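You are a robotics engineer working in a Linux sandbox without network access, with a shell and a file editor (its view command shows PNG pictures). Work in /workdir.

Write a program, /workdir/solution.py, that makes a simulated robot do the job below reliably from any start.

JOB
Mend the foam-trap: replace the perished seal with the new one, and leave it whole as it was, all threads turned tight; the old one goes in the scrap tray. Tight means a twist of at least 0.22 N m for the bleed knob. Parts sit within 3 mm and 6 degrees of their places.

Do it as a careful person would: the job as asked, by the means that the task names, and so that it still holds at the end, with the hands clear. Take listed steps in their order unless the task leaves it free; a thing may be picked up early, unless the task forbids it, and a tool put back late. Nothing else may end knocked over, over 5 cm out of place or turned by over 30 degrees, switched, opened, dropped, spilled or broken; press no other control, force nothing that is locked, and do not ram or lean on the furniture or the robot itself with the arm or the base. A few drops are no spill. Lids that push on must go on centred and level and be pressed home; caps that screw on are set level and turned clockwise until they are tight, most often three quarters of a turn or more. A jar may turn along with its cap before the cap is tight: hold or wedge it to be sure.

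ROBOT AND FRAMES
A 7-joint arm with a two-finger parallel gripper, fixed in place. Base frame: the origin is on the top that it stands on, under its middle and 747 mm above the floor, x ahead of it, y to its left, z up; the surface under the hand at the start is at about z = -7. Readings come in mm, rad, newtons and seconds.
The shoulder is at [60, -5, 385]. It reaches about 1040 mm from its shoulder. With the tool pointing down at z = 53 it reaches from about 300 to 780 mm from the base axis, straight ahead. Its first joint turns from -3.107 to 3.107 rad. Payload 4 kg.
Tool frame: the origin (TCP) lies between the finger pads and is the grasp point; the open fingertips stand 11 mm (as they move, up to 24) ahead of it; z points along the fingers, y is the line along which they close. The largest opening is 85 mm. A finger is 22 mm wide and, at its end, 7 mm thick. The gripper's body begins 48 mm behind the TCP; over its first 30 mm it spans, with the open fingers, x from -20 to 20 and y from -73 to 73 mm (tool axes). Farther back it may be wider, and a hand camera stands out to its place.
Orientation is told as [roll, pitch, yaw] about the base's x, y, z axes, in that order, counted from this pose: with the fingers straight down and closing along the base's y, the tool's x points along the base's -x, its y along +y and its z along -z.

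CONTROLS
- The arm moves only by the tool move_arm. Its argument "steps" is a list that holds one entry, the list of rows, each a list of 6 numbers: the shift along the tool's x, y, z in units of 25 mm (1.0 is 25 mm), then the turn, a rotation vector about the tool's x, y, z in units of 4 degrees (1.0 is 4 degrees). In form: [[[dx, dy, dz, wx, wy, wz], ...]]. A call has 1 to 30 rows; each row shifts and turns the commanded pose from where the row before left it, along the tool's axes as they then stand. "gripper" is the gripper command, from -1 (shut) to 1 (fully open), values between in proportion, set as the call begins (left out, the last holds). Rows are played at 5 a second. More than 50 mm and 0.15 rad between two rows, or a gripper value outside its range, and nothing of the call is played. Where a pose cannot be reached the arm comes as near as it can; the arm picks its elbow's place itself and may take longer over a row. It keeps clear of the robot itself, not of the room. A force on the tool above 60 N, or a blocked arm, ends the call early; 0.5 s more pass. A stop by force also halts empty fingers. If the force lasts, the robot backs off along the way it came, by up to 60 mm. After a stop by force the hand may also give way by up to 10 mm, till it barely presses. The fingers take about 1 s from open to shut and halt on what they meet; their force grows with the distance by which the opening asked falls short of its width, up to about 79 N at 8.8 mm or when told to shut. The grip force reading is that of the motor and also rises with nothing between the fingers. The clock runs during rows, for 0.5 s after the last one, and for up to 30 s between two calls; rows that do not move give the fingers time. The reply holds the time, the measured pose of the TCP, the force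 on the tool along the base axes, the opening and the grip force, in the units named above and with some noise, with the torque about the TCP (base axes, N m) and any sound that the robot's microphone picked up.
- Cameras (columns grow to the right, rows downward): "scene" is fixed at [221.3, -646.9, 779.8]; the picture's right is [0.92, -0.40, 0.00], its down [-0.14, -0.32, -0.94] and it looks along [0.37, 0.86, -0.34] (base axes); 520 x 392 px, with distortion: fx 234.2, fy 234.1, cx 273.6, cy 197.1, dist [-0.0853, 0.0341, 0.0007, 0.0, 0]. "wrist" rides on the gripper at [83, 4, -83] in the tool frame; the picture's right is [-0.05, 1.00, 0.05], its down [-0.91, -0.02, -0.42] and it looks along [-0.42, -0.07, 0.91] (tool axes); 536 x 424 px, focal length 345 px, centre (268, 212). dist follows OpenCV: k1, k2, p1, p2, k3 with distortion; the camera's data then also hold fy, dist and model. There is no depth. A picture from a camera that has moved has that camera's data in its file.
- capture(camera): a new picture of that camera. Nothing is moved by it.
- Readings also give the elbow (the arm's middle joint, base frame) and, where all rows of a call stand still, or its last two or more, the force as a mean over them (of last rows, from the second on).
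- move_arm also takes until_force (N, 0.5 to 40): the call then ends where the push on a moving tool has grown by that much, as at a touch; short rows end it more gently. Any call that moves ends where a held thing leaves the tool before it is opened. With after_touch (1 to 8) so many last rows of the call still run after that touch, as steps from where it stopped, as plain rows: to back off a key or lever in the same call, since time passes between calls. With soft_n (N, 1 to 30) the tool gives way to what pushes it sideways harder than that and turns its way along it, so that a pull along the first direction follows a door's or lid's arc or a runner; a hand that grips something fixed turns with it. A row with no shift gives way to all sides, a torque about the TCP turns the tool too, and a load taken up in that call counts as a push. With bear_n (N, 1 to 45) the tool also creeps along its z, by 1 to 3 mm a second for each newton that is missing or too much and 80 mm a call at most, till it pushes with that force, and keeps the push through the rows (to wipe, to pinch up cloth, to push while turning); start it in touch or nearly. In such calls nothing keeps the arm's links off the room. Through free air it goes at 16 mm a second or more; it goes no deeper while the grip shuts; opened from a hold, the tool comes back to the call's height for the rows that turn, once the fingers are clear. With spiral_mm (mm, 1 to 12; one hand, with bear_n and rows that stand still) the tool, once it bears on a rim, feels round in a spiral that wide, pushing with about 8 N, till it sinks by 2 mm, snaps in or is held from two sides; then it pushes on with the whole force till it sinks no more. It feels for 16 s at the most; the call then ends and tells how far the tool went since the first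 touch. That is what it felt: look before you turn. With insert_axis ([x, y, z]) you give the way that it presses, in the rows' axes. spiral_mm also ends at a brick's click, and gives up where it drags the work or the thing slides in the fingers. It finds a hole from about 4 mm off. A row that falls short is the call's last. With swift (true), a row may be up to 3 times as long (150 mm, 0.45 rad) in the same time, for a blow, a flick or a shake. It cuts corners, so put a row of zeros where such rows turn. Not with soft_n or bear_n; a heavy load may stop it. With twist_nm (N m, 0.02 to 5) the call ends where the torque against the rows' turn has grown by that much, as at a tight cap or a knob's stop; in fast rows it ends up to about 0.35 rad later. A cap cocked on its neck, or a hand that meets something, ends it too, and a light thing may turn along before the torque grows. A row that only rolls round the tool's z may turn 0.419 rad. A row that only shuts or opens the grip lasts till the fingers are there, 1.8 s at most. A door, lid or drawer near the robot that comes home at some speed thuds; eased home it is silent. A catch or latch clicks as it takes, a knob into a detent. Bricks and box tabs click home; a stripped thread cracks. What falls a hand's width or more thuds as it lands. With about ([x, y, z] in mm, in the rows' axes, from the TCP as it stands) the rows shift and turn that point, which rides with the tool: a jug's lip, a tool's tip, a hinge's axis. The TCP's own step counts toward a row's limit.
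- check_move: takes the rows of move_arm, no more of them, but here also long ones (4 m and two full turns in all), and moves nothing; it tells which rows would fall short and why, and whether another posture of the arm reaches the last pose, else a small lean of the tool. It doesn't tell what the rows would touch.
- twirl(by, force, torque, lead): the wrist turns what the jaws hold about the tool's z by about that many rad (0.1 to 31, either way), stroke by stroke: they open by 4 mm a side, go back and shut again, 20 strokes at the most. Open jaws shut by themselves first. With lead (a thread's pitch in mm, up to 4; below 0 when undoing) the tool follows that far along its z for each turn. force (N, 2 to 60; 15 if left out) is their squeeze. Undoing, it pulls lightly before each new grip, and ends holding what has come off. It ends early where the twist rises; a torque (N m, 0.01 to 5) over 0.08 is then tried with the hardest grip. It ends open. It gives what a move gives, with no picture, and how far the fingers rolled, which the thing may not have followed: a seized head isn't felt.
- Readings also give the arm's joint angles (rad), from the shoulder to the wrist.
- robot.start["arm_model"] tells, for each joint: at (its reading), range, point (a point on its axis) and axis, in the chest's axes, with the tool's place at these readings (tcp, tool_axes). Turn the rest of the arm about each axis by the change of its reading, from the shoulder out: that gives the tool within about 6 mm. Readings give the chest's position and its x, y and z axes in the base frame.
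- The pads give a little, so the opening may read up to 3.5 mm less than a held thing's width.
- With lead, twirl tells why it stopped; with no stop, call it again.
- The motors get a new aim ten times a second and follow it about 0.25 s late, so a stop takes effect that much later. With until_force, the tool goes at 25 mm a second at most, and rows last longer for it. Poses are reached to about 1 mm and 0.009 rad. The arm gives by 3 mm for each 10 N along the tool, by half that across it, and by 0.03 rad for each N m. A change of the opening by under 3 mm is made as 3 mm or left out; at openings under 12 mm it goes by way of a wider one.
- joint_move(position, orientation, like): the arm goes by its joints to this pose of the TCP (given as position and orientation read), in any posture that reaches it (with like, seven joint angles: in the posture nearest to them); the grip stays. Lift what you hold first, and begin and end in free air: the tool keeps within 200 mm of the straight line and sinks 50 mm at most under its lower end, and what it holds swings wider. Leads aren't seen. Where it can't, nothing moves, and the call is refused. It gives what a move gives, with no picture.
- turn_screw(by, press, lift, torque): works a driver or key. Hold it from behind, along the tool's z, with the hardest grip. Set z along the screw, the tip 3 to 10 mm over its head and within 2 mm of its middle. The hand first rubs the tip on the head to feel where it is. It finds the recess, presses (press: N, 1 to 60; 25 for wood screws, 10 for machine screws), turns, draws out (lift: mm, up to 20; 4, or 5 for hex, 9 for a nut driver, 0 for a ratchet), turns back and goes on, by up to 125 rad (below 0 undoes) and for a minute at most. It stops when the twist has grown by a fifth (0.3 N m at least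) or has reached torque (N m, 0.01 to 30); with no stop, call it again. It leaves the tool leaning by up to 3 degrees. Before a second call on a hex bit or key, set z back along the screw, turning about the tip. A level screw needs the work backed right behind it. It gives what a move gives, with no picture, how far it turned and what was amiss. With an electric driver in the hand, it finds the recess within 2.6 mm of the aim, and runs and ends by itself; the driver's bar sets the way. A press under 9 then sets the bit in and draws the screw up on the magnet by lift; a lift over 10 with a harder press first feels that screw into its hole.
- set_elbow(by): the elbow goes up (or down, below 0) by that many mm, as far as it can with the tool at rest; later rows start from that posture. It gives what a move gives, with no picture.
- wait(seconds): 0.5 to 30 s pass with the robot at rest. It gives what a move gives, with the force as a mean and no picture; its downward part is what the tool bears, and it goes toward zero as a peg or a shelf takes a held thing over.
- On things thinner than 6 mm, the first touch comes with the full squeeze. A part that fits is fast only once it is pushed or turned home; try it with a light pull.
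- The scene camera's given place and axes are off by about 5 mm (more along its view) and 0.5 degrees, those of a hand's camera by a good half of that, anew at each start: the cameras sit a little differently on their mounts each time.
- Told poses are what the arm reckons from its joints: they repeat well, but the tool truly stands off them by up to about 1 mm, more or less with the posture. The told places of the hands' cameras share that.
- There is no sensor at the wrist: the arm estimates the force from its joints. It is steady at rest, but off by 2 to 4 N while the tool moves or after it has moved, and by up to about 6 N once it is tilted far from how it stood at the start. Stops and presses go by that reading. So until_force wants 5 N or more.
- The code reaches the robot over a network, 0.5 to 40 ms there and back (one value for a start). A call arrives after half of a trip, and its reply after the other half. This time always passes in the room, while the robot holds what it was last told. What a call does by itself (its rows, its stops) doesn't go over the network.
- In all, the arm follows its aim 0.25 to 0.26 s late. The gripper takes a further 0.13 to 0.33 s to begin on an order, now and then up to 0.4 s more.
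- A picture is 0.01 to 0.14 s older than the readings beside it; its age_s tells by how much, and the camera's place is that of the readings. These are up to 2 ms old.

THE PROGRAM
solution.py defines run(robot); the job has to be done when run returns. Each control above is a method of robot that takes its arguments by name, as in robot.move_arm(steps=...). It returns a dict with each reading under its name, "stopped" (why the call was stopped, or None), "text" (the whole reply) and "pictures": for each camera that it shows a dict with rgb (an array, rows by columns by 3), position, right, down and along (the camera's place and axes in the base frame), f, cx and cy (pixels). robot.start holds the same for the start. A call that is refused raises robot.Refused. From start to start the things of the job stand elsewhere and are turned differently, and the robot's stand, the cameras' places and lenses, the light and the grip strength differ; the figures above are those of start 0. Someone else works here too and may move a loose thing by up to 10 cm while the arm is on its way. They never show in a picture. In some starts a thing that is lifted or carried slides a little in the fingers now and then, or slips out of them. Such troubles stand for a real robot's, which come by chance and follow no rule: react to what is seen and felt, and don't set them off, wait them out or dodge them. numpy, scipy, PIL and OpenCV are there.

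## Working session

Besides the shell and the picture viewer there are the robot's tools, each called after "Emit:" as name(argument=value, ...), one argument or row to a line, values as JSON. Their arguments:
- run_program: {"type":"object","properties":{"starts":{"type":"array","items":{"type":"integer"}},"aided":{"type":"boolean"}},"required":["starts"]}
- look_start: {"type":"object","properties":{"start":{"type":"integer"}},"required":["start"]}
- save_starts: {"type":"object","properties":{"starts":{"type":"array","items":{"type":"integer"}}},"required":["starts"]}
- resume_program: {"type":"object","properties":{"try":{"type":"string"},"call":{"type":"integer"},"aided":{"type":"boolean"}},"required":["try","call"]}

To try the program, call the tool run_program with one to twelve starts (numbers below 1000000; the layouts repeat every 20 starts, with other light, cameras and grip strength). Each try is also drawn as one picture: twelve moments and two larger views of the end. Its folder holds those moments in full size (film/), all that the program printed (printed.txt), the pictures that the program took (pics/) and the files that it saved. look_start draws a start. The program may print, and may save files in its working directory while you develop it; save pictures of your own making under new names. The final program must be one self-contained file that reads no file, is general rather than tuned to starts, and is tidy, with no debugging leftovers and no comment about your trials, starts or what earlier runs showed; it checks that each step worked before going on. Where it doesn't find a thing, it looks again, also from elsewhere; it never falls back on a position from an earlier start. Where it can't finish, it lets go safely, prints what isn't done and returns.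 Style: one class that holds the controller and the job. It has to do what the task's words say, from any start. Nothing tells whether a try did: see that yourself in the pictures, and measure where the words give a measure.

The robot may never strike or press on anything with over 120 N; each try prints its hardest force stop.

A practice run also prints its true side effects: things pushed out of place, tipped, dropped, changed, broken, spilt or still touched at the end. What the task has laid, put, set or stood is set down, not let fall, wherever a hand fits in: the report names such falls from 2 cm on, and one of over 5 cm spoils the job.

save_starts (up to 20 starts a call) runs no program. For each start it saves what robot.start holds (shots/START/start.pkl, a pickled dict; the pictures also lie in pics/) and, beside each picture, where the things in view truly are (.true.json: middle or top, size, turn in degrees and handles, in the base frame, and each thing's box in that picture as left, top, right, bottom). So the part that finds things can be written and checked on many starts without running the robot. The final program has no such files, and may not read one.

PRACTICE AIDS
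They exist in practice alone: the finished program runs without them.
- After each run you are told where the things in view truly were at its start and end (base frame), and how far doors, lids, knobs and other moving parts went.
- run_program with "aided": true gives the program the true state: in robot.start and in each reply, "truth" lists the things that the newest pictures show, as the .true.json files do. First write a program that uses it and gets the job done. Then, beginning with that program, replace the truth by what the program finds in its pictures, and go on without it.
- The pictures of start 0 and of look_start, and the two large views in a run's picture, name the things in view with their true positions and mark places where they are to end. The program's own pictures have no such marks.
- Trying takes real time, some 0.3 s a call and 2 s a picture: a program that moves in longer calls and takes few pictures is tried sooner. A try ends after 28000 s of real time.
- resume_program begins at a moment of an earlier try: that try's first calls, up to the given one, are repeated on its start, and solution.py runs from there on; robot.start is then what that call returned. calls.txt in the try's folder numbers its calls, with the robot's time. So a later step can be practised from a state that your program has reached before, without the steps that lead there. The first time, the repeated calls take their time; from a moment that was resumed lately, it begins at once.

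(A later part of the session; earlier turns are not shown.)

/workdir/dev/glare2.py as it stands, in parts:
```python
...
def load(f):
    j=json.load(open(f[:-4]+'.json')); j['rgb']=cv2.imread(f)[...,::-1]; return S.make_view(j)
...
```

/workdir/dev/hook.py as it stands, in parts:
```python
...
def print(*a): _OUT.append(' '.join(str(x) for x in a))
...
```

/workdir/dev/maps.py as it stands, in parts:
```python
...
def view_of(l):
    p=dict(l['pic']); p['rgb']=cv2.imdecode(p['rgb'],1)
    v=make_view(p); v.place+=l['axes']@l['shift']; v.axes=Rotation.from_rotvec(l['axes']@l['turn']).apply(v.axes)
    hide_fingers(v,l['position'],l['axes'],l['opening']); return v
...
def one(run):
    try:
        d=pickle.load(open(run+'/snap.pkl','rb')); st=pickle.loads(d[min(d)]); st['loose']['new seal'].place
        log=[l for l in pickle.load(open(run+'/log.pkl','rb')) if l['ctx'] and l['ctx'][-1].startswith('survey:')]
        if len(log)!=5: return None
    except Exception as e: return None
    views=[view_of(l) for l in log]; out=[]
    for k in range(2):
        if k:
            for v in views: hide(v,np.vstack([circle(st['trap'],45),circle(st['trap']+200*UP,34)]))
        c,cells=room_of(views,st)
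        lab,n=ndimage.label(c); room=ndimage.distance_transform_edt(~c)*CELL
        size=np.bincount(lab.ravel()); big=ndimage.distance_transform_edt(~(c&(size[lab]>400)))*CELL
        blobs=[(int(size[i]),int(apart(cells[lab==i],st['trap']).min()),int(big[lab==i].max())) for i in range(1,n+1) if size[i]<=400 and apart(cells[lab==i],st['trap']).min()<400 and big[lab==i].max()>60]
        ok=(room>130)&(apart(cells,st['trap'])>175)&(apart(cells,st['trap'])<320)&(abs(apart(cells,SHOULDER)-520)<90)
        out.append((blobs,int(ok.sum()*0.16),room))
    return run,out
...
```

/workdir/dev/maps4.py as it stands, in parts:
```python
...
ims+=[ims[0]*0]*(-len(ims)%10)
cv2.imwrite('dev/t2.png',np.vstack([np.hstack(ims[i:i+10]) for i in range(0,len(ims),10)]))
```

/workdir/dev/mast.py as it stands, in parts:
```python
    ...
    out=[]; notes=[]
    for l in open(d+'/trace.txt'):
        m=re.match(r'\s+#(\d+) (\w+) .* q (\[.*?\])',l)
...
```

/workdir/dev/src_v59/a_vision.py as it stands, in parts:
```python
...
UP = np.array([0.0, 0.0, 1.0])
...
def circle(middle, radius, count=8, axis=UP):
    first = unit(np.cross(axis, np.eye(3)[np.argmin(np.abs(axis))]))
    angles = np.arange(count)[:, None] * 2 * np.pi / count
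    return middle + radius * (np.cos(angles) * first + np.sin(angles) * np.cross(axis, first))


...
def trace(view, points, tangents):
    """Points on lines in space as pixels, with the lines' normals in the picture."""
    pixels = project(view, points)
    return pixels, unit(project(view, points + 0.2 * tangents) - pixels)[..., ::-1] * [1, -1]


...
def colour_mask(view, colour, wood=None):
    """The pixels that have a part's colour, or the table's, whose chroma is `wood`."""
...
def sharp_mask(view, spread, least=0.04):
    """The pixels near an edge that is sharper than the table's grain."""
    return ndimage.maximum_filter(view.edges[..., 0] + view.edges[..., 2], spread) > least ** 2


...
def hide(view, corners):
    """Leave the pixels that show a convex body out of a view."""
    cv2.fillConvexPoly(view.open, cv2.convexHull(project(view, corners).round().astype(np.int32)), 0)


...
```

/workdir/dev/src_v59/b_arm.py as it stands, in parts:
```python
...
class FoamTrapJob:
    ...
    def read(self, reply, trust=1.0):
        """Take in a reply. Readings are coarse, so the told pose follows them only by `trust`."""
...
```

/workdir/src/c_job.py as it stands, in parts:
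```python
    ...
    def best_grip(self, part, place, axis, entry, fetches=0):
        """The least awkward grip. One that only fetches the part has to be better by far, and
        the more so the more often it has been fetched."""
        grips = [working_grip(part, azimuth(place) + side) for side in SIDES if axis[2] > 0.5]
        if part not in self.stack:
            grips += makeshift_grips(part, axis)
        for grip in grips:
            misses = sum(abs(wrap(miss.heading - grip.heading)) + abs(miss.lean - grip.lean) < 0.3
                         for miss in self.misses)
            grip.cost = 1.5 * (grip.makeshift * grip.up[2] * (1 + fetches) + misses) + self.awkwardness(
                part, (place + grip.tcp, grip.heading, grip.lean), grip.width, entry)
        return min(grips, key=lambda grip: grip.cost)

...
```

Emit:
run_program(
  starts=[50011,120,129,3001,604,606,608,612,615,616,605,619],
  aided=true,
)

```text
start 50011: the program ran to its end; ended at 763 s after 220 calls; force stops 0; side effects: none; picture: runs/059_start50011/film.png
truly, at the start (base frame, mm): seal middle [566.0, 222.0, -2.0], turned -99.0 degrees; float middle [413.0, 346.0, 83.0], turned 12.0 degrees; sight tube middle [413.0, 346.0, 97.0], turned 12.0 degrees; top plate middle [413.0, 346.0, 155.0], turned 12.0 degrees; bleed knob middle [413.0, 346.0, 176.0], turned -164.0 degrees; perished seal middle [413.0, 346.0, 56.0], turned 12.0 degrees; scrap tray top [626.0, 398.0, -4.0], turned 6.0 degrees; leaflet middle [205.0, 484.0, 125.0], turned 18.0 degrees
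truly, at the end (base frame, mm): seal middle [412.0, 347.0, 56.0], turned -6.0 degrees; float middle [414.0, 347.0, 83.0], turned 12.0 degrees; sight tube middle [413.0, 346.0, 97.0], turned 12.0 degrees; top plate middle [413.0, 347.0, 155.0], turned 12.0 degrees; bleed knob middle [413.0, 346.0, 175.0], turned -138.0 degrees; perished seal middle [625.0, 400.0, 2.0], turned -54.0 degrees; scrap tray top [626.0, 398.0, -4.0], turned 6.0 degrees; leaflet middle [205.0, 484.0, 125.0], turned 18.0 degrees; scrap tray middle [626.0, 398.0, 5.0], turned 6.0 degrees
The foam-trap is mended.
END 953 s 238 MB

start 120: the program ran to its end; ended at 919 s after 290 calls; force stops 0; side effects: none; picture: runs/059_start120/film.png
truly, at the start (base frame, mm): seal middle [587.0, 12.0, -1.0], turned 163.0 degrees; float middle [415.0, 131.0, 84.0], turned 4.0 degrees; sight tube middle [415.0, 131.0, 98.0], turned 4.0 degrees; top plate middle [415.0, 131.0, 156.0], turned 4.0 degrees; bleed knob middle [415.0, 131.0, 176.0], turned 4.0 degrees; perished seal middle [415.0, 131.0, 57.0], turned 4.0 degrees; scrap tray top [594.0, 191.0, -3.0], turned 63.0 degrees
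truly, at the end (base frame, mm): seal middle [415.0, 132.0, 57.0], turned 153.0 degrees; float middle [415.0, 131.0, 84.0], turned 0.0 degrees; sight tube middle [416.0, 131.0, 98.0], turned 23.0 degrees; top plate middle [416.0, 132.0, 156.0], turned 4.0 degrees; bleed knob middle [415.0, 131.0, 176.0], turned -98.0 degrees; perished seal middle [592.0, 196.0, 3.0], turned 73.0 degrees; scrap tray top [595.0, 191.0, -3.0], turned 63.0 degrees; scrap tray middle [595.0, 191.0, 5.0], turned 63.0 degrees; leaflet middle [140.0, 322.0, 125.0], turned 7.0 degrees
The sight tube: it left the fingers; trying again.
The foam-trap is mended.
END 1123 s 236 MB

start 129: the program ran to its end; ended at 750 s after 223 calls; force stops 0; side effects: none; picture: runs/059_start129/film.png
truly, at the start (base frame, mm): seal middle [671.0, -25.0, -2.0], turned 150.0 degrees; float middle [442.0, 81.0, 83.0], turned -11.0 degrees; sight tube middle [442.0, 81.0, 97.0], turned -11.0 degrees; top plate middle [442.0, 81.0, 155.0], turned -11.0 degrees; bleed knob middle [442.0, 81.0, 174.0], turned -11.0 degrees; perished seal middle [442.0, 81.0, 56.0], turned -11.0 degrees; scrap tray top [633.0, 110.0, -4.0], turned 127.0 degrees; leaflet middle [205.0, 301.0, 124.0], turned -9.0 degrees
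truly, at the end (base frame, mm): float middle [443.0, 81.0, 83.0], turned -11.0 degrees; sight tube middle [442.0, 81.0, 97.0], turned -10.0 degrees; top plate middle [442.0, 81.0, 155.0], turned -11.0 degrees; bleed knob middle [442.0, 81.0, 175.0], turned -134.0 degrees; perished seal middle [635.0, 112.0, 2.0], turned 3.0 degrees; scrap tray top [633.0, 110.0, -4.0], turned 127.0 degrees; scrap tray middle [633.0, 110.0, 4.0], turned 127.0 degrees; leaflet middle [205.0, 301.0, 124.0], turned -9.0 degrees
The foam-trap is mended.
END 933 s 228 MB

start 3001: the program ran to its end; ended at 828 s after 279 calls; force stops 0; side effects: none; picture: runs/059_start3001/film.png
truly, at the start (base frame, mm): seal middle [390.0, 554.0, 2.0], turned -82.0 degrees; float middle [297.0, 369.0, 87.0], turned 39.0 degrees; sight tube middle [297.0, 369.0, 101.0], turned 39.0 degrees; top plate middle [297.0, 369.0, 159.0], turned 39.0 degrees; bleed knob middle [297.0, 369.0, 180.0], turned 90.0 degrees; perished seal middle [297.0, 369.0, 60.0], turned 39.0 degrees; scrap tray top [535.0, 475.0, 0.0], turned 9.0 degrees; scrap tray middle [535.0, 475.0, 8.0], turned 9.0 degrees
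truly, at the end (base frame, mm): seal middle [297.0, 369.0, 60.0], turned -41.0 degrees; float middle [296.0, 369.0, 87.0], turned 35.0 degrees; sight tube middle [297.0, 369.0, 101.0], turned 39.0 degrees; top plate middle [297.0, 369.0, 159.0], turned 39.0 degrees; bleed knob middle [297.0, 369.0, 179.0], turned -66.0 degrees; perished seal middle [535.0, 478.0, 6.0], turned -45.0 degrees; scrap tray top [535.0, 475.0, 0.0], turned 9.0 degrees; leaflet middle [2.0, 399.0, 129.0], turned 40.0 degrees
The bleed knob: the fingers missed it; trying again.
The foam-trap is mended.
END 980 s 272 MB

start 604: the program ran to its end; ended at 769 s after 227 calls; force stops 0; side effects: none; picture: runs/059_start604/film.png
truly, at the start (base frame, mm): seal middle [92.0, -435.0, 5.0], turned -178.0 degrees; float middle [135.0, -311.0, 90.0], turned -84.0 degrees; sight tube middle [135.0, -311.0, 104.0], turned -84.0 degrees; top plate middle [135.0, -311.0, 162.0], turned -84.0 degrees; bleed knob middle [135.0, -311.0, 182.0], turned -84.0 degrees; perished seal middle [135.0, -311.0, 63.0], turned -84.0 degrees; scrap tray top [214.0, -545.0, 3.0], turned -121.0 degrees; leaflet middle [372.0, -40.0, 132.0], turned -82.0 degrees
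truly, at the end (base frame, mm): seal middle [136.0, -311.0, 63.0], turned -169.0 degrees; float middle [134.0, -311.0, 90.0], turned -98.0 degrees; sight tube middle [135.0, -311.0, 104.0], turned -84.0 degrees; top plate middle [135.0, -312.0, 162.0], turned -90.0 degrees; bleed knob middle [135.0, -311.0, 182.0], turned 172.0 degrees; perished seal middle [214.0, -546.0, 9.0], turned -81.0 degrees; scrap tray top [214.0, -545.0, 3.0], turned -121.0 degrees; scrap tray middle [214.0, -545.0, 12.0], turned -121.0 degrees
The foam-trap is mended.
END 903 s 235 MB

start 606: the program ran to its end; ended at 725 s after 229 calls; force stops 0; side effects: none; picture: runs/059_start606/film.png
truly, at the start (base frame, mm): seal middle [265.0, -503.0, 6.0], turned -172.0 degrees; float middle [194.0, -307.0, 91.0], turned -89.0 degrees; sight tube middle [194.0, -307.0, 105.0], turned -89.0 degrees; top plate middle [194.0, -307.0, 163.0], turned -89.0 degrees; bleed knob middle [194.0, -307.0, 184.0], turned 38.0 degrees; perished seal middle [194.0, -307.0, 64.0], turned -89.0 degrees
truly, at the end (base frame, mm): seal middle [195.0, -308.0, 64.0], turned -172.0 degrees; float middle [193.0, -307.0, 91.0], turned -90.0 degrees; sight tube middle [194.0, -308.0, 105.0], turned -89.0 degrees; top plate middle [194.0, -308.0, 163.0], turned 54.0 degrees; bleed knob middle [194.0, -307.0, 183.0], turned 101.0 degrees; scrap tray middle [151.0, -543.0, 12.0], turned 81.0 degrees
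The foam-trap is mended.
END 854 s 228 MB

start 608: the program ran to its end; ended at 753 s after 226 calls; force stops 0; side effects: none; picture: runs/059_start608/film.png
truly, at the start (base frame, mm): seal middle [-10.0, -534.0, 4.0], turned 32.0 degrees; float middle [132.0, -331.0, 89.0], turned -94.0 degrees; sight tube middle [132.0, -331.0, 103.0], turned -94.0 degrees; top plate middle [132.0, -331.0, 161.0], turned -94.0 degrees; bleed knob middle [132.0, -331.0, 181.0], turned -94.0 degrees; scrap tray top [156.0, -657.0, 2.0], turned -123.0 degrees
truly, at the end (base frame, mm): float middle [132.0, -332.0, 89.0], turned -95.0 degrees; sight tube middle [132.0, -332.0, 103.0], turned -95.0 degrees; top plate middle [132.0, -331.0, 161.0], turned -107.0 degrees; bleed knob middle [132.0, -331.0, 181.0], turned 155.0 degrees; perished seal middle [157.0, -656.0, 8.0], turned -56.0 degrees; scrap tray top [156.0, -658.0, 2.0], turned -123.0 degrees
The foam-trap is mended.
END 909 s 236 MB

start 612: the program ran to its end; ended at 769 s after 252 calls; force stops 0; side effects: none; picture: runs/059_start612/film.png
truly, at the start (base frame, mm): seal middle [144.0, 574.0, 2.0], turned -62.0 degrees; float middle [30.0, 414.0, 87.0], turned 57.0 degrees; sight tube middle [30.0, 414.0, 101.0], turned 57.0 degrees; top plate middle [30.0, 414.0, 159.0], turned 57.0 degrees; bleed knob middle [30.0, 414.0, 180.0], turned 160.0 degrees; perished seal middle [30.0, 414.0, 60.0], turned 57.0 degrees; scrap tray top [277.0, 664.0, 0.0], turned 12.0 degrees; leaflet middle [-287.0, 356.0, 128.0], turned 60.0 degrees
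truly, at the end (base frame, mm): float middle [30.0, 413.0, 87.0], turned 57.0 degrees; sight tube middle [30.0, 414.0, 101.0], turned 57.0 degrees; top plate middle [31.0, 414.0, 159.0], turned 61.0 degrees; bleed knob middle [30.0, 414.0, 179.0], turned -151.0 degrees; perished seal middle [276.0, 666.0, 6.0], turned -51.0 degrees; scrap tray top [277.0, 664.0, 0.0], turned 12.0 degrees; leaflet middle [-287.0, 356.0, 128.0], turned 60.0 degrees
The foam-trap is mended.
END 901 s 228 MB

start 615: the program ran to its end; ended at 754 s after 225 calls; force stops 0; side effects: none; picture: runs/059_start615/film.png
truly, at the start (base frame, mm): seal middle [425.0, 69.0, -1.0], turned 97.0 degrees; float middle [350.0, 210.0, 84.0], turned -4.0 degrees; sight tube middle [350.0, 210.0, 98.0], turned -4.0 degrees; top plate middle [350.0, 210.0, 156.0], turned -4.0 degrees; bleed knob middle [350.0, 210.0, 176.0], turned -4.0 degrees; perished seal middle [350.0, 210.0, 57.0], turned -4.0 degrees; scrap tray top [624.0, 61.0, -3.0], turned -36.0 degrees
truly, at the end (base frame, mm): seal middle [350.0, 211.0, 57.0], turned 122.0 degrees; float middle [350.0, 211.0, 84.0], turned -5.0 degrees; sight tube middle [350.0, 210.0, 98.0], turned -4.0 degrees; top plate middle [350.0, 210.0, 156.0], turned 12.0 degrees; bleed knob middle [350.0, 210.0, 176.0], turned -136.0 degrees; perished seal middle [623.0, 63.0, 3.0], turned -105.0 degrees; scrap tray top [624.0, 61.0, -3.0], turned -36.0 degrees; leaflet middle [154.0, 433.0, 125.0], turned 3.0 degrees
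The foam-trap is mended.
END 892 s 233 MB

start 616: the program ran to its end; ended at 730 s after 236 calls; force stops 0; side effects: none; picture: runs/059_start616/film.png
truly, at the start (base frame, mm): seal middle [623.0, 261.0, 5.0], turned -161.0 degrees; float middle [374.0, 166.0, 90.0], turned 13.0 degrees; sight tube middle [374.0, 166.0, 104.0], turned 13.0 degrees; top plate middle [374.0, 166.0, 162.0], turned 13.0 degrees; bleed knob middle [374.0, 166.0, 184.0], turned -136.0 degrees; scrap tray top [710.0, 167.0, 3.0], turned -2.0 degrees
truly, at the end (base frame, mm): float middle [375.0, 166.0, 90.0], turned -15.0 degrees; sight tube middle [374.0, 166.0, 104.0], turned 14.0 degrees; top plate middle [375.0, 166.0, 162.0], turned 14.0 degrees; bleed knob middle [374.0, 166.0, 182.0], turned -64.0 degrees; perished seal middle [708.0, 170.0, 9.0], turned 56.0 degrees; scrap tray top [711.0, 168.0, 3.0], turned -2.0 degrees
The foam-trap is mended.
END 894 s 234 MB

start 605: the program ran to its end; ended at 718 s after 246 calls; force stops 0; side effects: none; picture: runs/059_start605/film.png
truly, at the start (base frame, mm): seal middle [501.0, 141.0, -4.0], turned -147.0 degrees; float middle [331.0, 197.0, 81.0], turned -7.0 degrees; sight tube middle [331.0, 197.0, 95.0], turned -7.0 degrees; top plate middle [331.0, 197.0, 153.0], turned -7.0 degrees; bleed knob middle [331.0, 197.0, 175.0], turned 66.0 degrees; perished seal middle [331.0, 197.0, 54.0], turned -7.0 degrees; scrap tray top [622.0, 243.0, -6.0], turned 18.0 degrees
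truly, at the end (base frame, mm): seal middle [331.0, 198.0, 54.0], turned -128.0 degrees; float middle [331.0, 197.0, 81.0], turned -6.0 degrees; sight tube middle [331.0, 198.0, 95.0], turned -6.0 degrees; top plate middle [331.0, 198.0, 153.0], turned -6.0 degrees; bleed knob middle [331.0, 197.0, 173.0], turned -88.0 degrees; perished seal middle [623.0, 245.0, 0.0], turned -48.0 degrees; scrap tray top [622.0, 243.0, -6.0], turned 18.0 degrees; leaflet middle [168.0, 443.0, 123.0], turned -7.0 degrees
The foam-trap is mended.
END 866 s 236 MB

start 619: the program ran to its end; ended at 745 s after 218 calls; force stops 0; side effects: none; picture: runs/059_start619/film.png
truly, at the start (base frame, mm): seal middle [562.0, 9.0, 4.0], turned 43.0 degrees; float middle [584.0, 176.0, 89.0], turned -134.0 degrees; sight tube middle [584.0, 176.0, 103.0], turned -134.0 degrees; top plate middle [584.0, 176.0, 161.0], turned -134.0 degrees; bleed knob middle [584.0, 176.0, 181.0], turned -134.0 degrees; perished seal middle [584.0, 176.0, 62.0], turned -134.0 degrees; scrap tray top [411.0, 89.0, 2.0], turned -139.0 degrees; scrap tray middle [411.0, 89.0, 11.0], turned -139.0 degrees
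truly, at the end (base frame, mm): seal middle [584.0, 177.0, 62.0], turned 75.0 degrees; float middle [585.0, 177.0, 89.0], turned -135.0 degrees; sight tube middle [584.0, 176.0, 103.0], turned -135.0 degrees; top plate middle [585.0, 177.0, 161.0], turned -134.0 degrees; bleed knob middle [584.0, 176.0, 181.0], turned 39.0 degrees; perished seal middle [414.0, 90.0, 8.0], turned -110.0 degrees; scrap tray top [411.0, 89.0, 2.0], turned -139.0 degrees; scrap tray middle [411.0, 89.0, 11.0], turned -139.0 degrees
The foam-trap is mended.
END 871 s 228 MB
```

```bash
cd /workdir && cat src/a_vision.py src/b_arm.py src/c_job.py > solution.py && python -c "import solution" && cp solution.py dev/final_v59.py && rm -rf dev/src_v59 && cp -r src dev/src_v59 && python dev/mast.py 059 && python - <<'E'
import pickle,glob,cv2,re,numpy as np
ims=[]
for run in sorted(glob.glob('runs/059_*')):
    d=pickle.load(open(run+'/snap.pkl','rb')); sts=[pickle.loads(d[k]) for k in sorted(d)]; st=max(sts,key=lambda s:len(s['loose']))
    room=st['room'].astype(float)
    im=np.full(room.shape+(3,),255,np.uint8); im[room==0]=60; im[room>130]=(255,220,170)
    px=lambda p: tuple(((np.array(p)-st['trap'])[1::-1]/4+150).astype(int).tolist())
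    cv2.circle(im,px(st['trap']),16,(0,0,0),1); cv2.circle(im,px(st['tray'].middle),14,(120,120,120),2)
    for n,t in st['loose'].items(): cv2.circle(im,px(t.place),int(t.part.radius/4),{'green':(0,160,0),'black':(0,0,0),'clear':(200,0,200),'red':(0,0,255),'blue':(255,0,0),'brown':(0,80,160)}[t.part.colour],-1)
    im=im[::-1,::-1].copy(); cv2.putText(im,run[14:],(2,14),0,0.5,(0,255,255),1); ims.append(im)
    t=open(run+'/trace.txt').read()
    print(run[14:],'grips',re.findall(r'best_grip .*cost=([\d.]+)',t)[:14],'makeshift',t.count('makeshift=True cost'))
cv2.imwrite('dev/t2.png',np.vstack([np.hstack(ims[i:i+6]) for i in (0,6)]))
E
grep -B12 "fingers missed" runs/059_start3001/trace.txt | sed -E 's/ q \[[^]]*\]//; s/^ +//' | cut -c1-190; grep "search (" runs/059_start3001/trace.txt
```

```text
runs/059_start120  ['1 joint_move']
     {'seal': ([415.0, 132.0, 57.0], 0), 'perished seal': ([592.0, 196.0, 3.0], 0)} max tilt 180
runs/059_start129  ['1 joint_move']
     {'seal': ([442.0, 81.0, 56.0], 0), 'perished seal': ([635.0, 112.0, 2.0], 0)} max tilt 0
runs/059_start3001  ['1 joint_move']
     {'seal': ([297.0, 369.0, 60.0], 0), 'perished seal': ([535.0, 478.0, 6.0], 0)} max tilt 0
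runs/059_start50011  ['1 joint_move', '216 too hard']
     {'seal': ([412.0, 347.0, 56.0], 0), 'perished seal': ([625.0, 400.0, 2.0], 0)} max tilt 0
runs/059_start604  ['1 joint_move']
     {'seal': ([136.0, -311.0, 63.0], 0), 'perished seal': ([214.0, -546.0, 9.0], 0)} max tilt 0
runs/059_start605  ['1 joint_move']
     {'seal': ([331.0, 198.0, 54.0], 0), 'perished seal': ([623.0, 245.0, 0.0], 0)} max tilt 0
runs/059_start606  ['1 joint_move']
     {'seal': ([195.0, -308.0, 64.0], 0), 'perished seal': ([151.0, -543.0, 10.0], 0)} max tilt 0
runs/059_start608  ['1 joint_move']
     {'seal': ([132.0, -331.0, 62.0], 0), 'perished seal': ([157.0, -656.0, 8.0], 0)} max tilt 0
runs/059_start612 7m:111 9m:117 11m:92 13m:92 15m:94 212m:116 213m:114 219m:117 220m:115 228m:118 229m:117 234m:119 235m:119 236m:119 237m:112 239m:112 245t:119 ['1 joint_move', '2 joint_move', '3 joint_move', '4 joint_move', '13 blocked']
     {'seal': ([30.0, 413.0, 60.0], 0), 'perished seal': ([276.0, 666.0, 6.0], 0)} max tilt 0
runs/059_start615  ['1 joint_move']
     {'seal': ([350.0, 211.0, 57.0], 0), 'perished seal': ([623.0, 63.0, 3.0], 0)} max tilt 0
runs/059_start616  ['1 joint_move']
     {'seal': ([375.0, 167.0, 63.0], 0), 'perished seal': ([708.0, 170.0, 9.0], 0)} max tilt 0
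runs/059_start619  ['1 joint_move']
     {'seal': ([584.0, 177.0, 62.0], 0), 'perished seal': ([414.0, 90.0, 8.0], 0)} max tilt 0
120 grips ['0.17', '0.00', '0.28', '0.14', '0.00', '0.98', '0.00', '0.43', '3.17', '0.16', '0.16', '0.16', '0.16', '0.16'] makeshift 45
129 grips ['0.02', '0.00', '0.20', '0.16', '0.04', '0.08', '0.08', '0.40', '0.00', '0.53'] makeshift 0
3001 grips ['0.00', '0.00', '0.00', '0.78', '0.50', '0.27', '0.73', '0.40', '0.00', '0.50', '5.85', '0.47', '0.47'] makeshift 3
50011 grips ['0.00', '0.16', '0.00', '0.49', '0.46', '0.59', '0.71', '0.09', '0.38', '1.01'] makeshift 0
604 grips ['0.51', '0.24', '0.58', '0.16', '0.06', '0.82', '0.09', '0.00', '0.96', '1.77', '0.42'] makeshift 0
605 grips ['0.41', '0.22', '0.57', '1.15', '0.99', '0.50', '0.34', '0.39', '0.25', '0.99'] makeshift 0
606 grips ['0.38', '0.13', '0.48', '0.19', '0.01', '0.00', '0.01', '0.00', '0.99', '0.29'] makeshift 0
608 grips ['0.29', '0.10', '0.46', '0.17', '0.01', '0.06', '0.01', '0.30', '0.60', '0.10'] makeshift 0
612 grips ['0.00', '0.00', '0.00', '0.98', '0.79', '0.30', '0.24', '0.44', '0.00', '0.00', '0.00', '0.49'] makeshift 0
615 grips ['0.36', '0.10', '0.44', '0.92', '0.78', '0.74', '0.40', '0.27', '0.37', '0.15', '0.00'] makeshift 0
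616 grips ['0.39', '0.03', '0.36', '0.20', '0.05', '0.01', '0.16', '0.00', '0.09', '0.54'] makeshift 0
619 grips ['0.00', '0.00', '0.00', '0.21', '0.04', '0.41', '0.05', '0.33', '0.00', '0.00'] makeshift 0
@188 transfer (top plate,) -> None  TRUE [297. 369. 150.] tilt 0
@188 best_grip (bleed knob,40.00,0) -> {heading=0.63 lean=0.00 width=32.00 foot=[0. 0. 0.] up=[0. 0. 1.] tcp=[ 0.   -0.   27.58] axis=[0. 0. 1.] makeshift=False cost=0.50}  TRUE [446. 279.  
#189 move_arm 504.8 [297.3, 369.9, 225.4] F [1.4, 0.9, -0.9] Mz -0.1 w 53.9 0.1  
#190 move_arm 506.5 [446.1, 279.9, 199.2] F [0.4, -0.3, 0.3] Mz 0.08 w 54.3 0.1  
#191 move_arm 507.8 [445.6, 279.7, 63.6] F [0.3, 1.0, -0.5] Mz 0.02 w 54.3 0.1  
@192 find_part (bleed knob,0.00) -> {part=bleed knob place=[444.32 280.48  -3.69] axis=[0. 0. 1.] fallen=False merit=1.26 score=0.49 handicap=0.00}  TRUE [443. 281.  -4.] tilt 0
@192 spot (bleed knob,8,0.66) -> True  TRUE [443. 281.  -4.] tilt 0
@192 spot_again ({part=bleed knob place=[445.87 280.16  -3.65] axis=[0. 0. 1.] fallen=False merit=1.25 score=0.49 handicap=0.00}) -> True 
#193 move_arm 508.6 [444.3, 280.4, 51.6] F [0.3, 0.9, -0.3] Mz 0.08 w 54.3 0.0  
#194 move_arm 510.4 [444.3, 280.4, 24.6] F [0.9, 0.8, 0.3] Mz 0.13 w 54.3 0.0  
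#195 move_arm 511.7 [444.3, 280.1, 24.5] F [0.2, 0.6, -0.7] Mz -0.11 w 25.3 0.0  
#196 move_arm 512.9 [444.3, 280.1, 24.5] F [0.2, 0.6, -0.6] Mz -0.11 w 22.4 0.9  
The bleed knob: the fingers missed it; trying again.
    @212 search (bleed knob) -> None  TRUE [360. 315.  -4.] tilt 0
```

View /workdir/dev/t2.png

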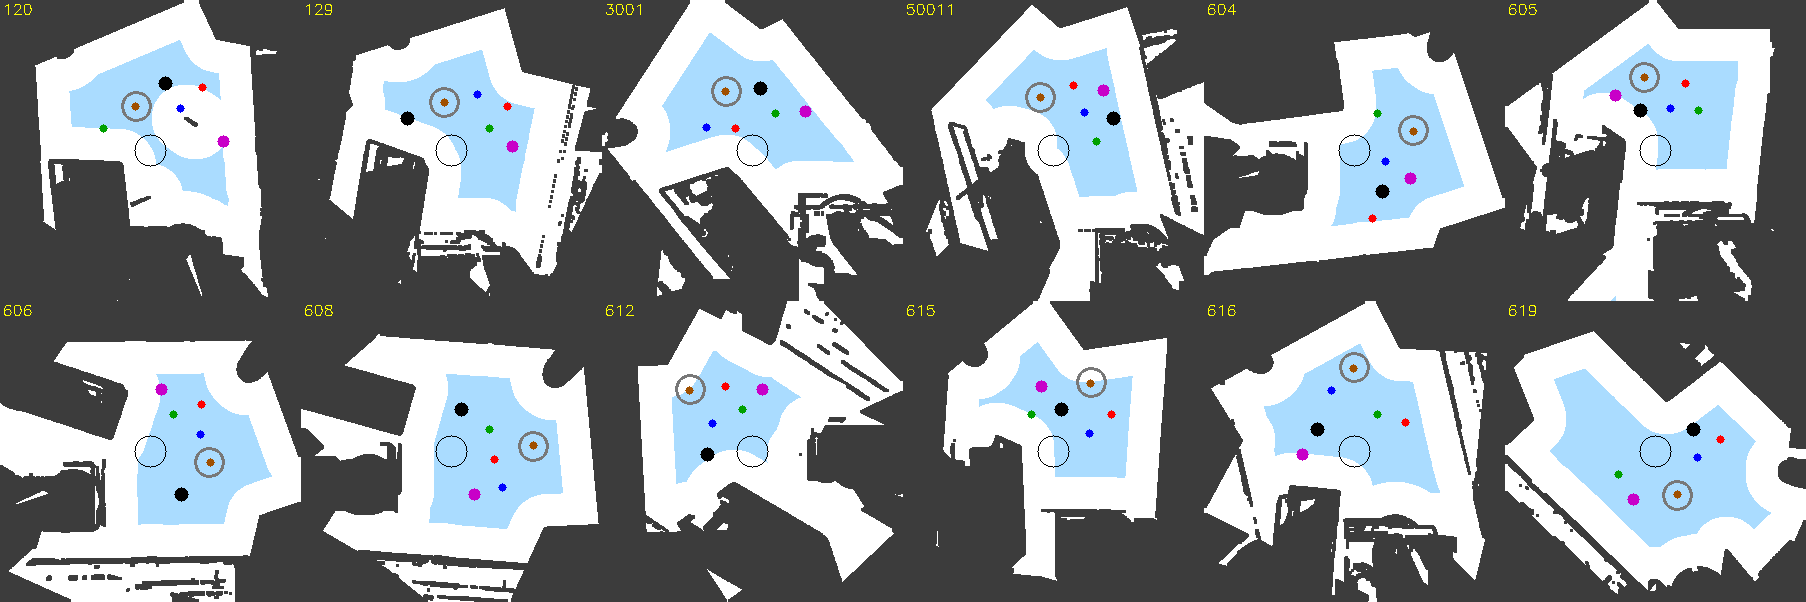

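```bash
cd /workdir && grep -E "^\s+#" runs/059_start612/trace.txt | head -22 | sed -E 's/^ +//; s/ Mz [^ ]+ w [^ ]+ [^ ]+//' | cut -c1-250; grep "too hard" runs/059_start50011/trace.txt | sed -E 's/.*STOP//'; python - <<'E'
import sys
sys.path.insert(0,'/workdir/dev')
from maps import *
run='runs/059_start120'
d=pickle.load(open(run+'/snap.pkl','rb')); st=pickle.loads(d[min(d)])
log=[l for l in pickle.load(open(run+'/log.pkl','rb')) if l['ctx'] and l['ctx'][-1].startswith('survey:')]
ims=[]
for l in log[:3]:
    v=view_of(l); hide(v,np.vstack([circle(st['trap'],45),circle(st['trap']+200*UP,34)]))
    p=cv2.imdecode(l['pic']['rgb'],1)[...,::-1].copy(); q=p.copy()
    p[v.open==0]=p[v.open==0]//2+(100,0,0)
    f=(sharp_mask(v,9)&~colour_mask(v,'wood',st['wood'])|sharp_mask(v,7,0.08))*ndimage.minimum_filter(v.open,19)>0
    p[f]=p[f]//2+(0,0,127); ims.append(np.vstack([q,p]))
cv2.imwrite('dev/t2.png',np.hstack(ims)); print(log[0]['shift'],log[0]['turn'])
E
```

```text
#1 joint_move 3.7 [-316.1, 136.4, 449.9] F [1.6, 1.6, 0.3] q [2.756, 0.211, -0.042, 1.477, 0.009, 1.454, -0.005]  
#2 joint_move 6.5 [-33.8, 34.1, 650.3] F [1.4, 1.3, 1.1] q [2.616, -0.606, 0.009, 1.443, -0.063, 1.96, 0.148]  
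#3 joint_move 10.9 [97.3, 93.2, 650.1] F [0.7, 0.4, -0.2] q [1.183, -0.604, 0.007, 1.443, -0.003, 1.955, 0.016]  
#4 joint_move 13.8 [210.6, 380.8, 420.0] F [1.1, 0.8, -0.1] q [1.134, 0.248, -0.075, 1.527, 0.021, 1.368, -0.019]  
#5 move_arm 17.1 [32.6, 410.0, 340.7] F [2.3, 0.7, 0.2] q [1.295, 0.346, -0.457, 1.698, 0.168, 1.134, 1.038]  
#7 move_arm 21.9 [33.1, 410.3, 340.2] F [1.0, 0.5, 0.1] q [1.642, 0.304, 0.016, 1.717, -0.01, 1.115, -1.185]  
#9 move_arm 23.8 [29.2, 411.3, 231.9] F [1.2, 1.2, 0.4] q [1.581, 0.469, -0.084, 1.876, 0.052, 0.805, -0.846]  
#11 move_arm 27.1 [28.9, 411.4, 232.2] F [1.9, 1.1, 0.1] q [1.712, 0.457, 0.099, 1.89, -0.066, 0.791, -2.234]  
#13 move_arm 28.0 [29.0, 411.4, 232.3] F [1.1, 1.4, -0.9] q [1.712, 0.457, 0.099, 1.89, -0.066, 0.791, -2.231] STOP stopped in row 1: the arm was blocked (arm near the robot's body); the commanded pose is now the measured one EX {'stops so far': 1}
#15 move_arm 29.2 [29.4, 411.4, 303.0] F [0.7, 1.3, -1.3] q [1.723, 0.353, 0.108, 1.78, -0.044, 1.011, -2.253]  EX {'stops so far': 1}
#17 move_arm 35.1 [28.3, 411.2, 302.1] F [0.4, 1.4, -0.3] q [1.199, 0.435, -0.627, 1.756, 0.29, 1.051, 0.515]  EX {'stops so far': 1}
#19 move_arm 38.6 [28.7, 411.7, 232.2] F [1.6, 1.7, 0.0] q [1.021, 0.672, -0.951, 1.859, 0.663, 0.963, 1.674]  EX {'stops so far': 1}
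#21 move_arm 41.4 [28.7, 412.1, 231.7] F [1.7, 2.4, 0.0] q [0.698, 0.836, -1.004, 1.801, 0.246, 0.895, 1.546]  EX {'stops so far': 1}
#23 move_arm 44.3 [29.2, 411.4, 232.2] F [0.8, -0.1, -0.2] q [1.297, 0.518, -0.492, 1.871, 0.326, 0.831, 0.49]  EX {'stops so far': 1}
#25 move_arm 46.1 [28.9, 411.4, 232.3] F [1.0, 0.1, -0.2] q [1.297, 0.517, -0.492, 1.871, 0.328, 0.831, 0.49]  EX {'stops so far': 1}
#26 move_arm 48.0 [30.8, 413.3, 197.1] F [1.0, 0.8, -0.2] q [1.459, 0.552, -0.253, 1.904, 0.201, 0.714, -0.185]  EX {'stops so far': 1}
#27 move_arm 50.9 [30.7, 413.9, 189.9] F [0.2, -0.2, 1.4] q [1.463, 0.565, -0.25, 1.911, 0.208, 0.693, -0.19] STOP stopped in row 12: the force on the tool changed by as much as was asked; the commanded pose now lies on the r EX {'stops so far': 1}
#28 move_arm 51.6 [29.9, 414.1, 229.9] F [1.0, 1.0, 0.2] q [1.443, 0.492, -0.276, 1.869, 0.182, 0.803, -0.168]  EX {'stops so far': 1}
#29 move_arm 53.1 [30.4, 413.1, 229.1] F [0.8, 1.2, -0.1] q [1.442, 0.492, -0.278, 1.873, 0.182, 0.803, -0.168]  EX {'stops so far': 1}
#30 move_arm 54.4 [30.4, 413.6, 320.2] F [1.0, 1.1, -0.1] q [1.403, 0.36, -0.318, 1.73, 0.126, 1.072, -0.117]  EX {'stops so far': 1}
#31 move_arm 59.4 [-115.5, 376.6, 398.7] F [1.8, 2.4, -1.0] q [1.145, 0.557, -0.901, 1.468, -0.052, 1.407, 1.78]  EX {'stops so far': 1}
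#33 move_arm 63.6 [19.6, 564.0, 400.7] F [1.9, -0.2, 0.4] q [1.477, 0.319, -0.225, 1.62, 0.133, 0.728, -0.112]  EX {'stops so far': 1}
 it turns too hard, or the strokes slip, at about 0.72 N m EX {'fingers rolled': 7.487, 'strokes': 7}
[ 0.04330165 -0.93880444 -2.99277298] [ 0.00208721 -0.00133353  0.00120387]
```

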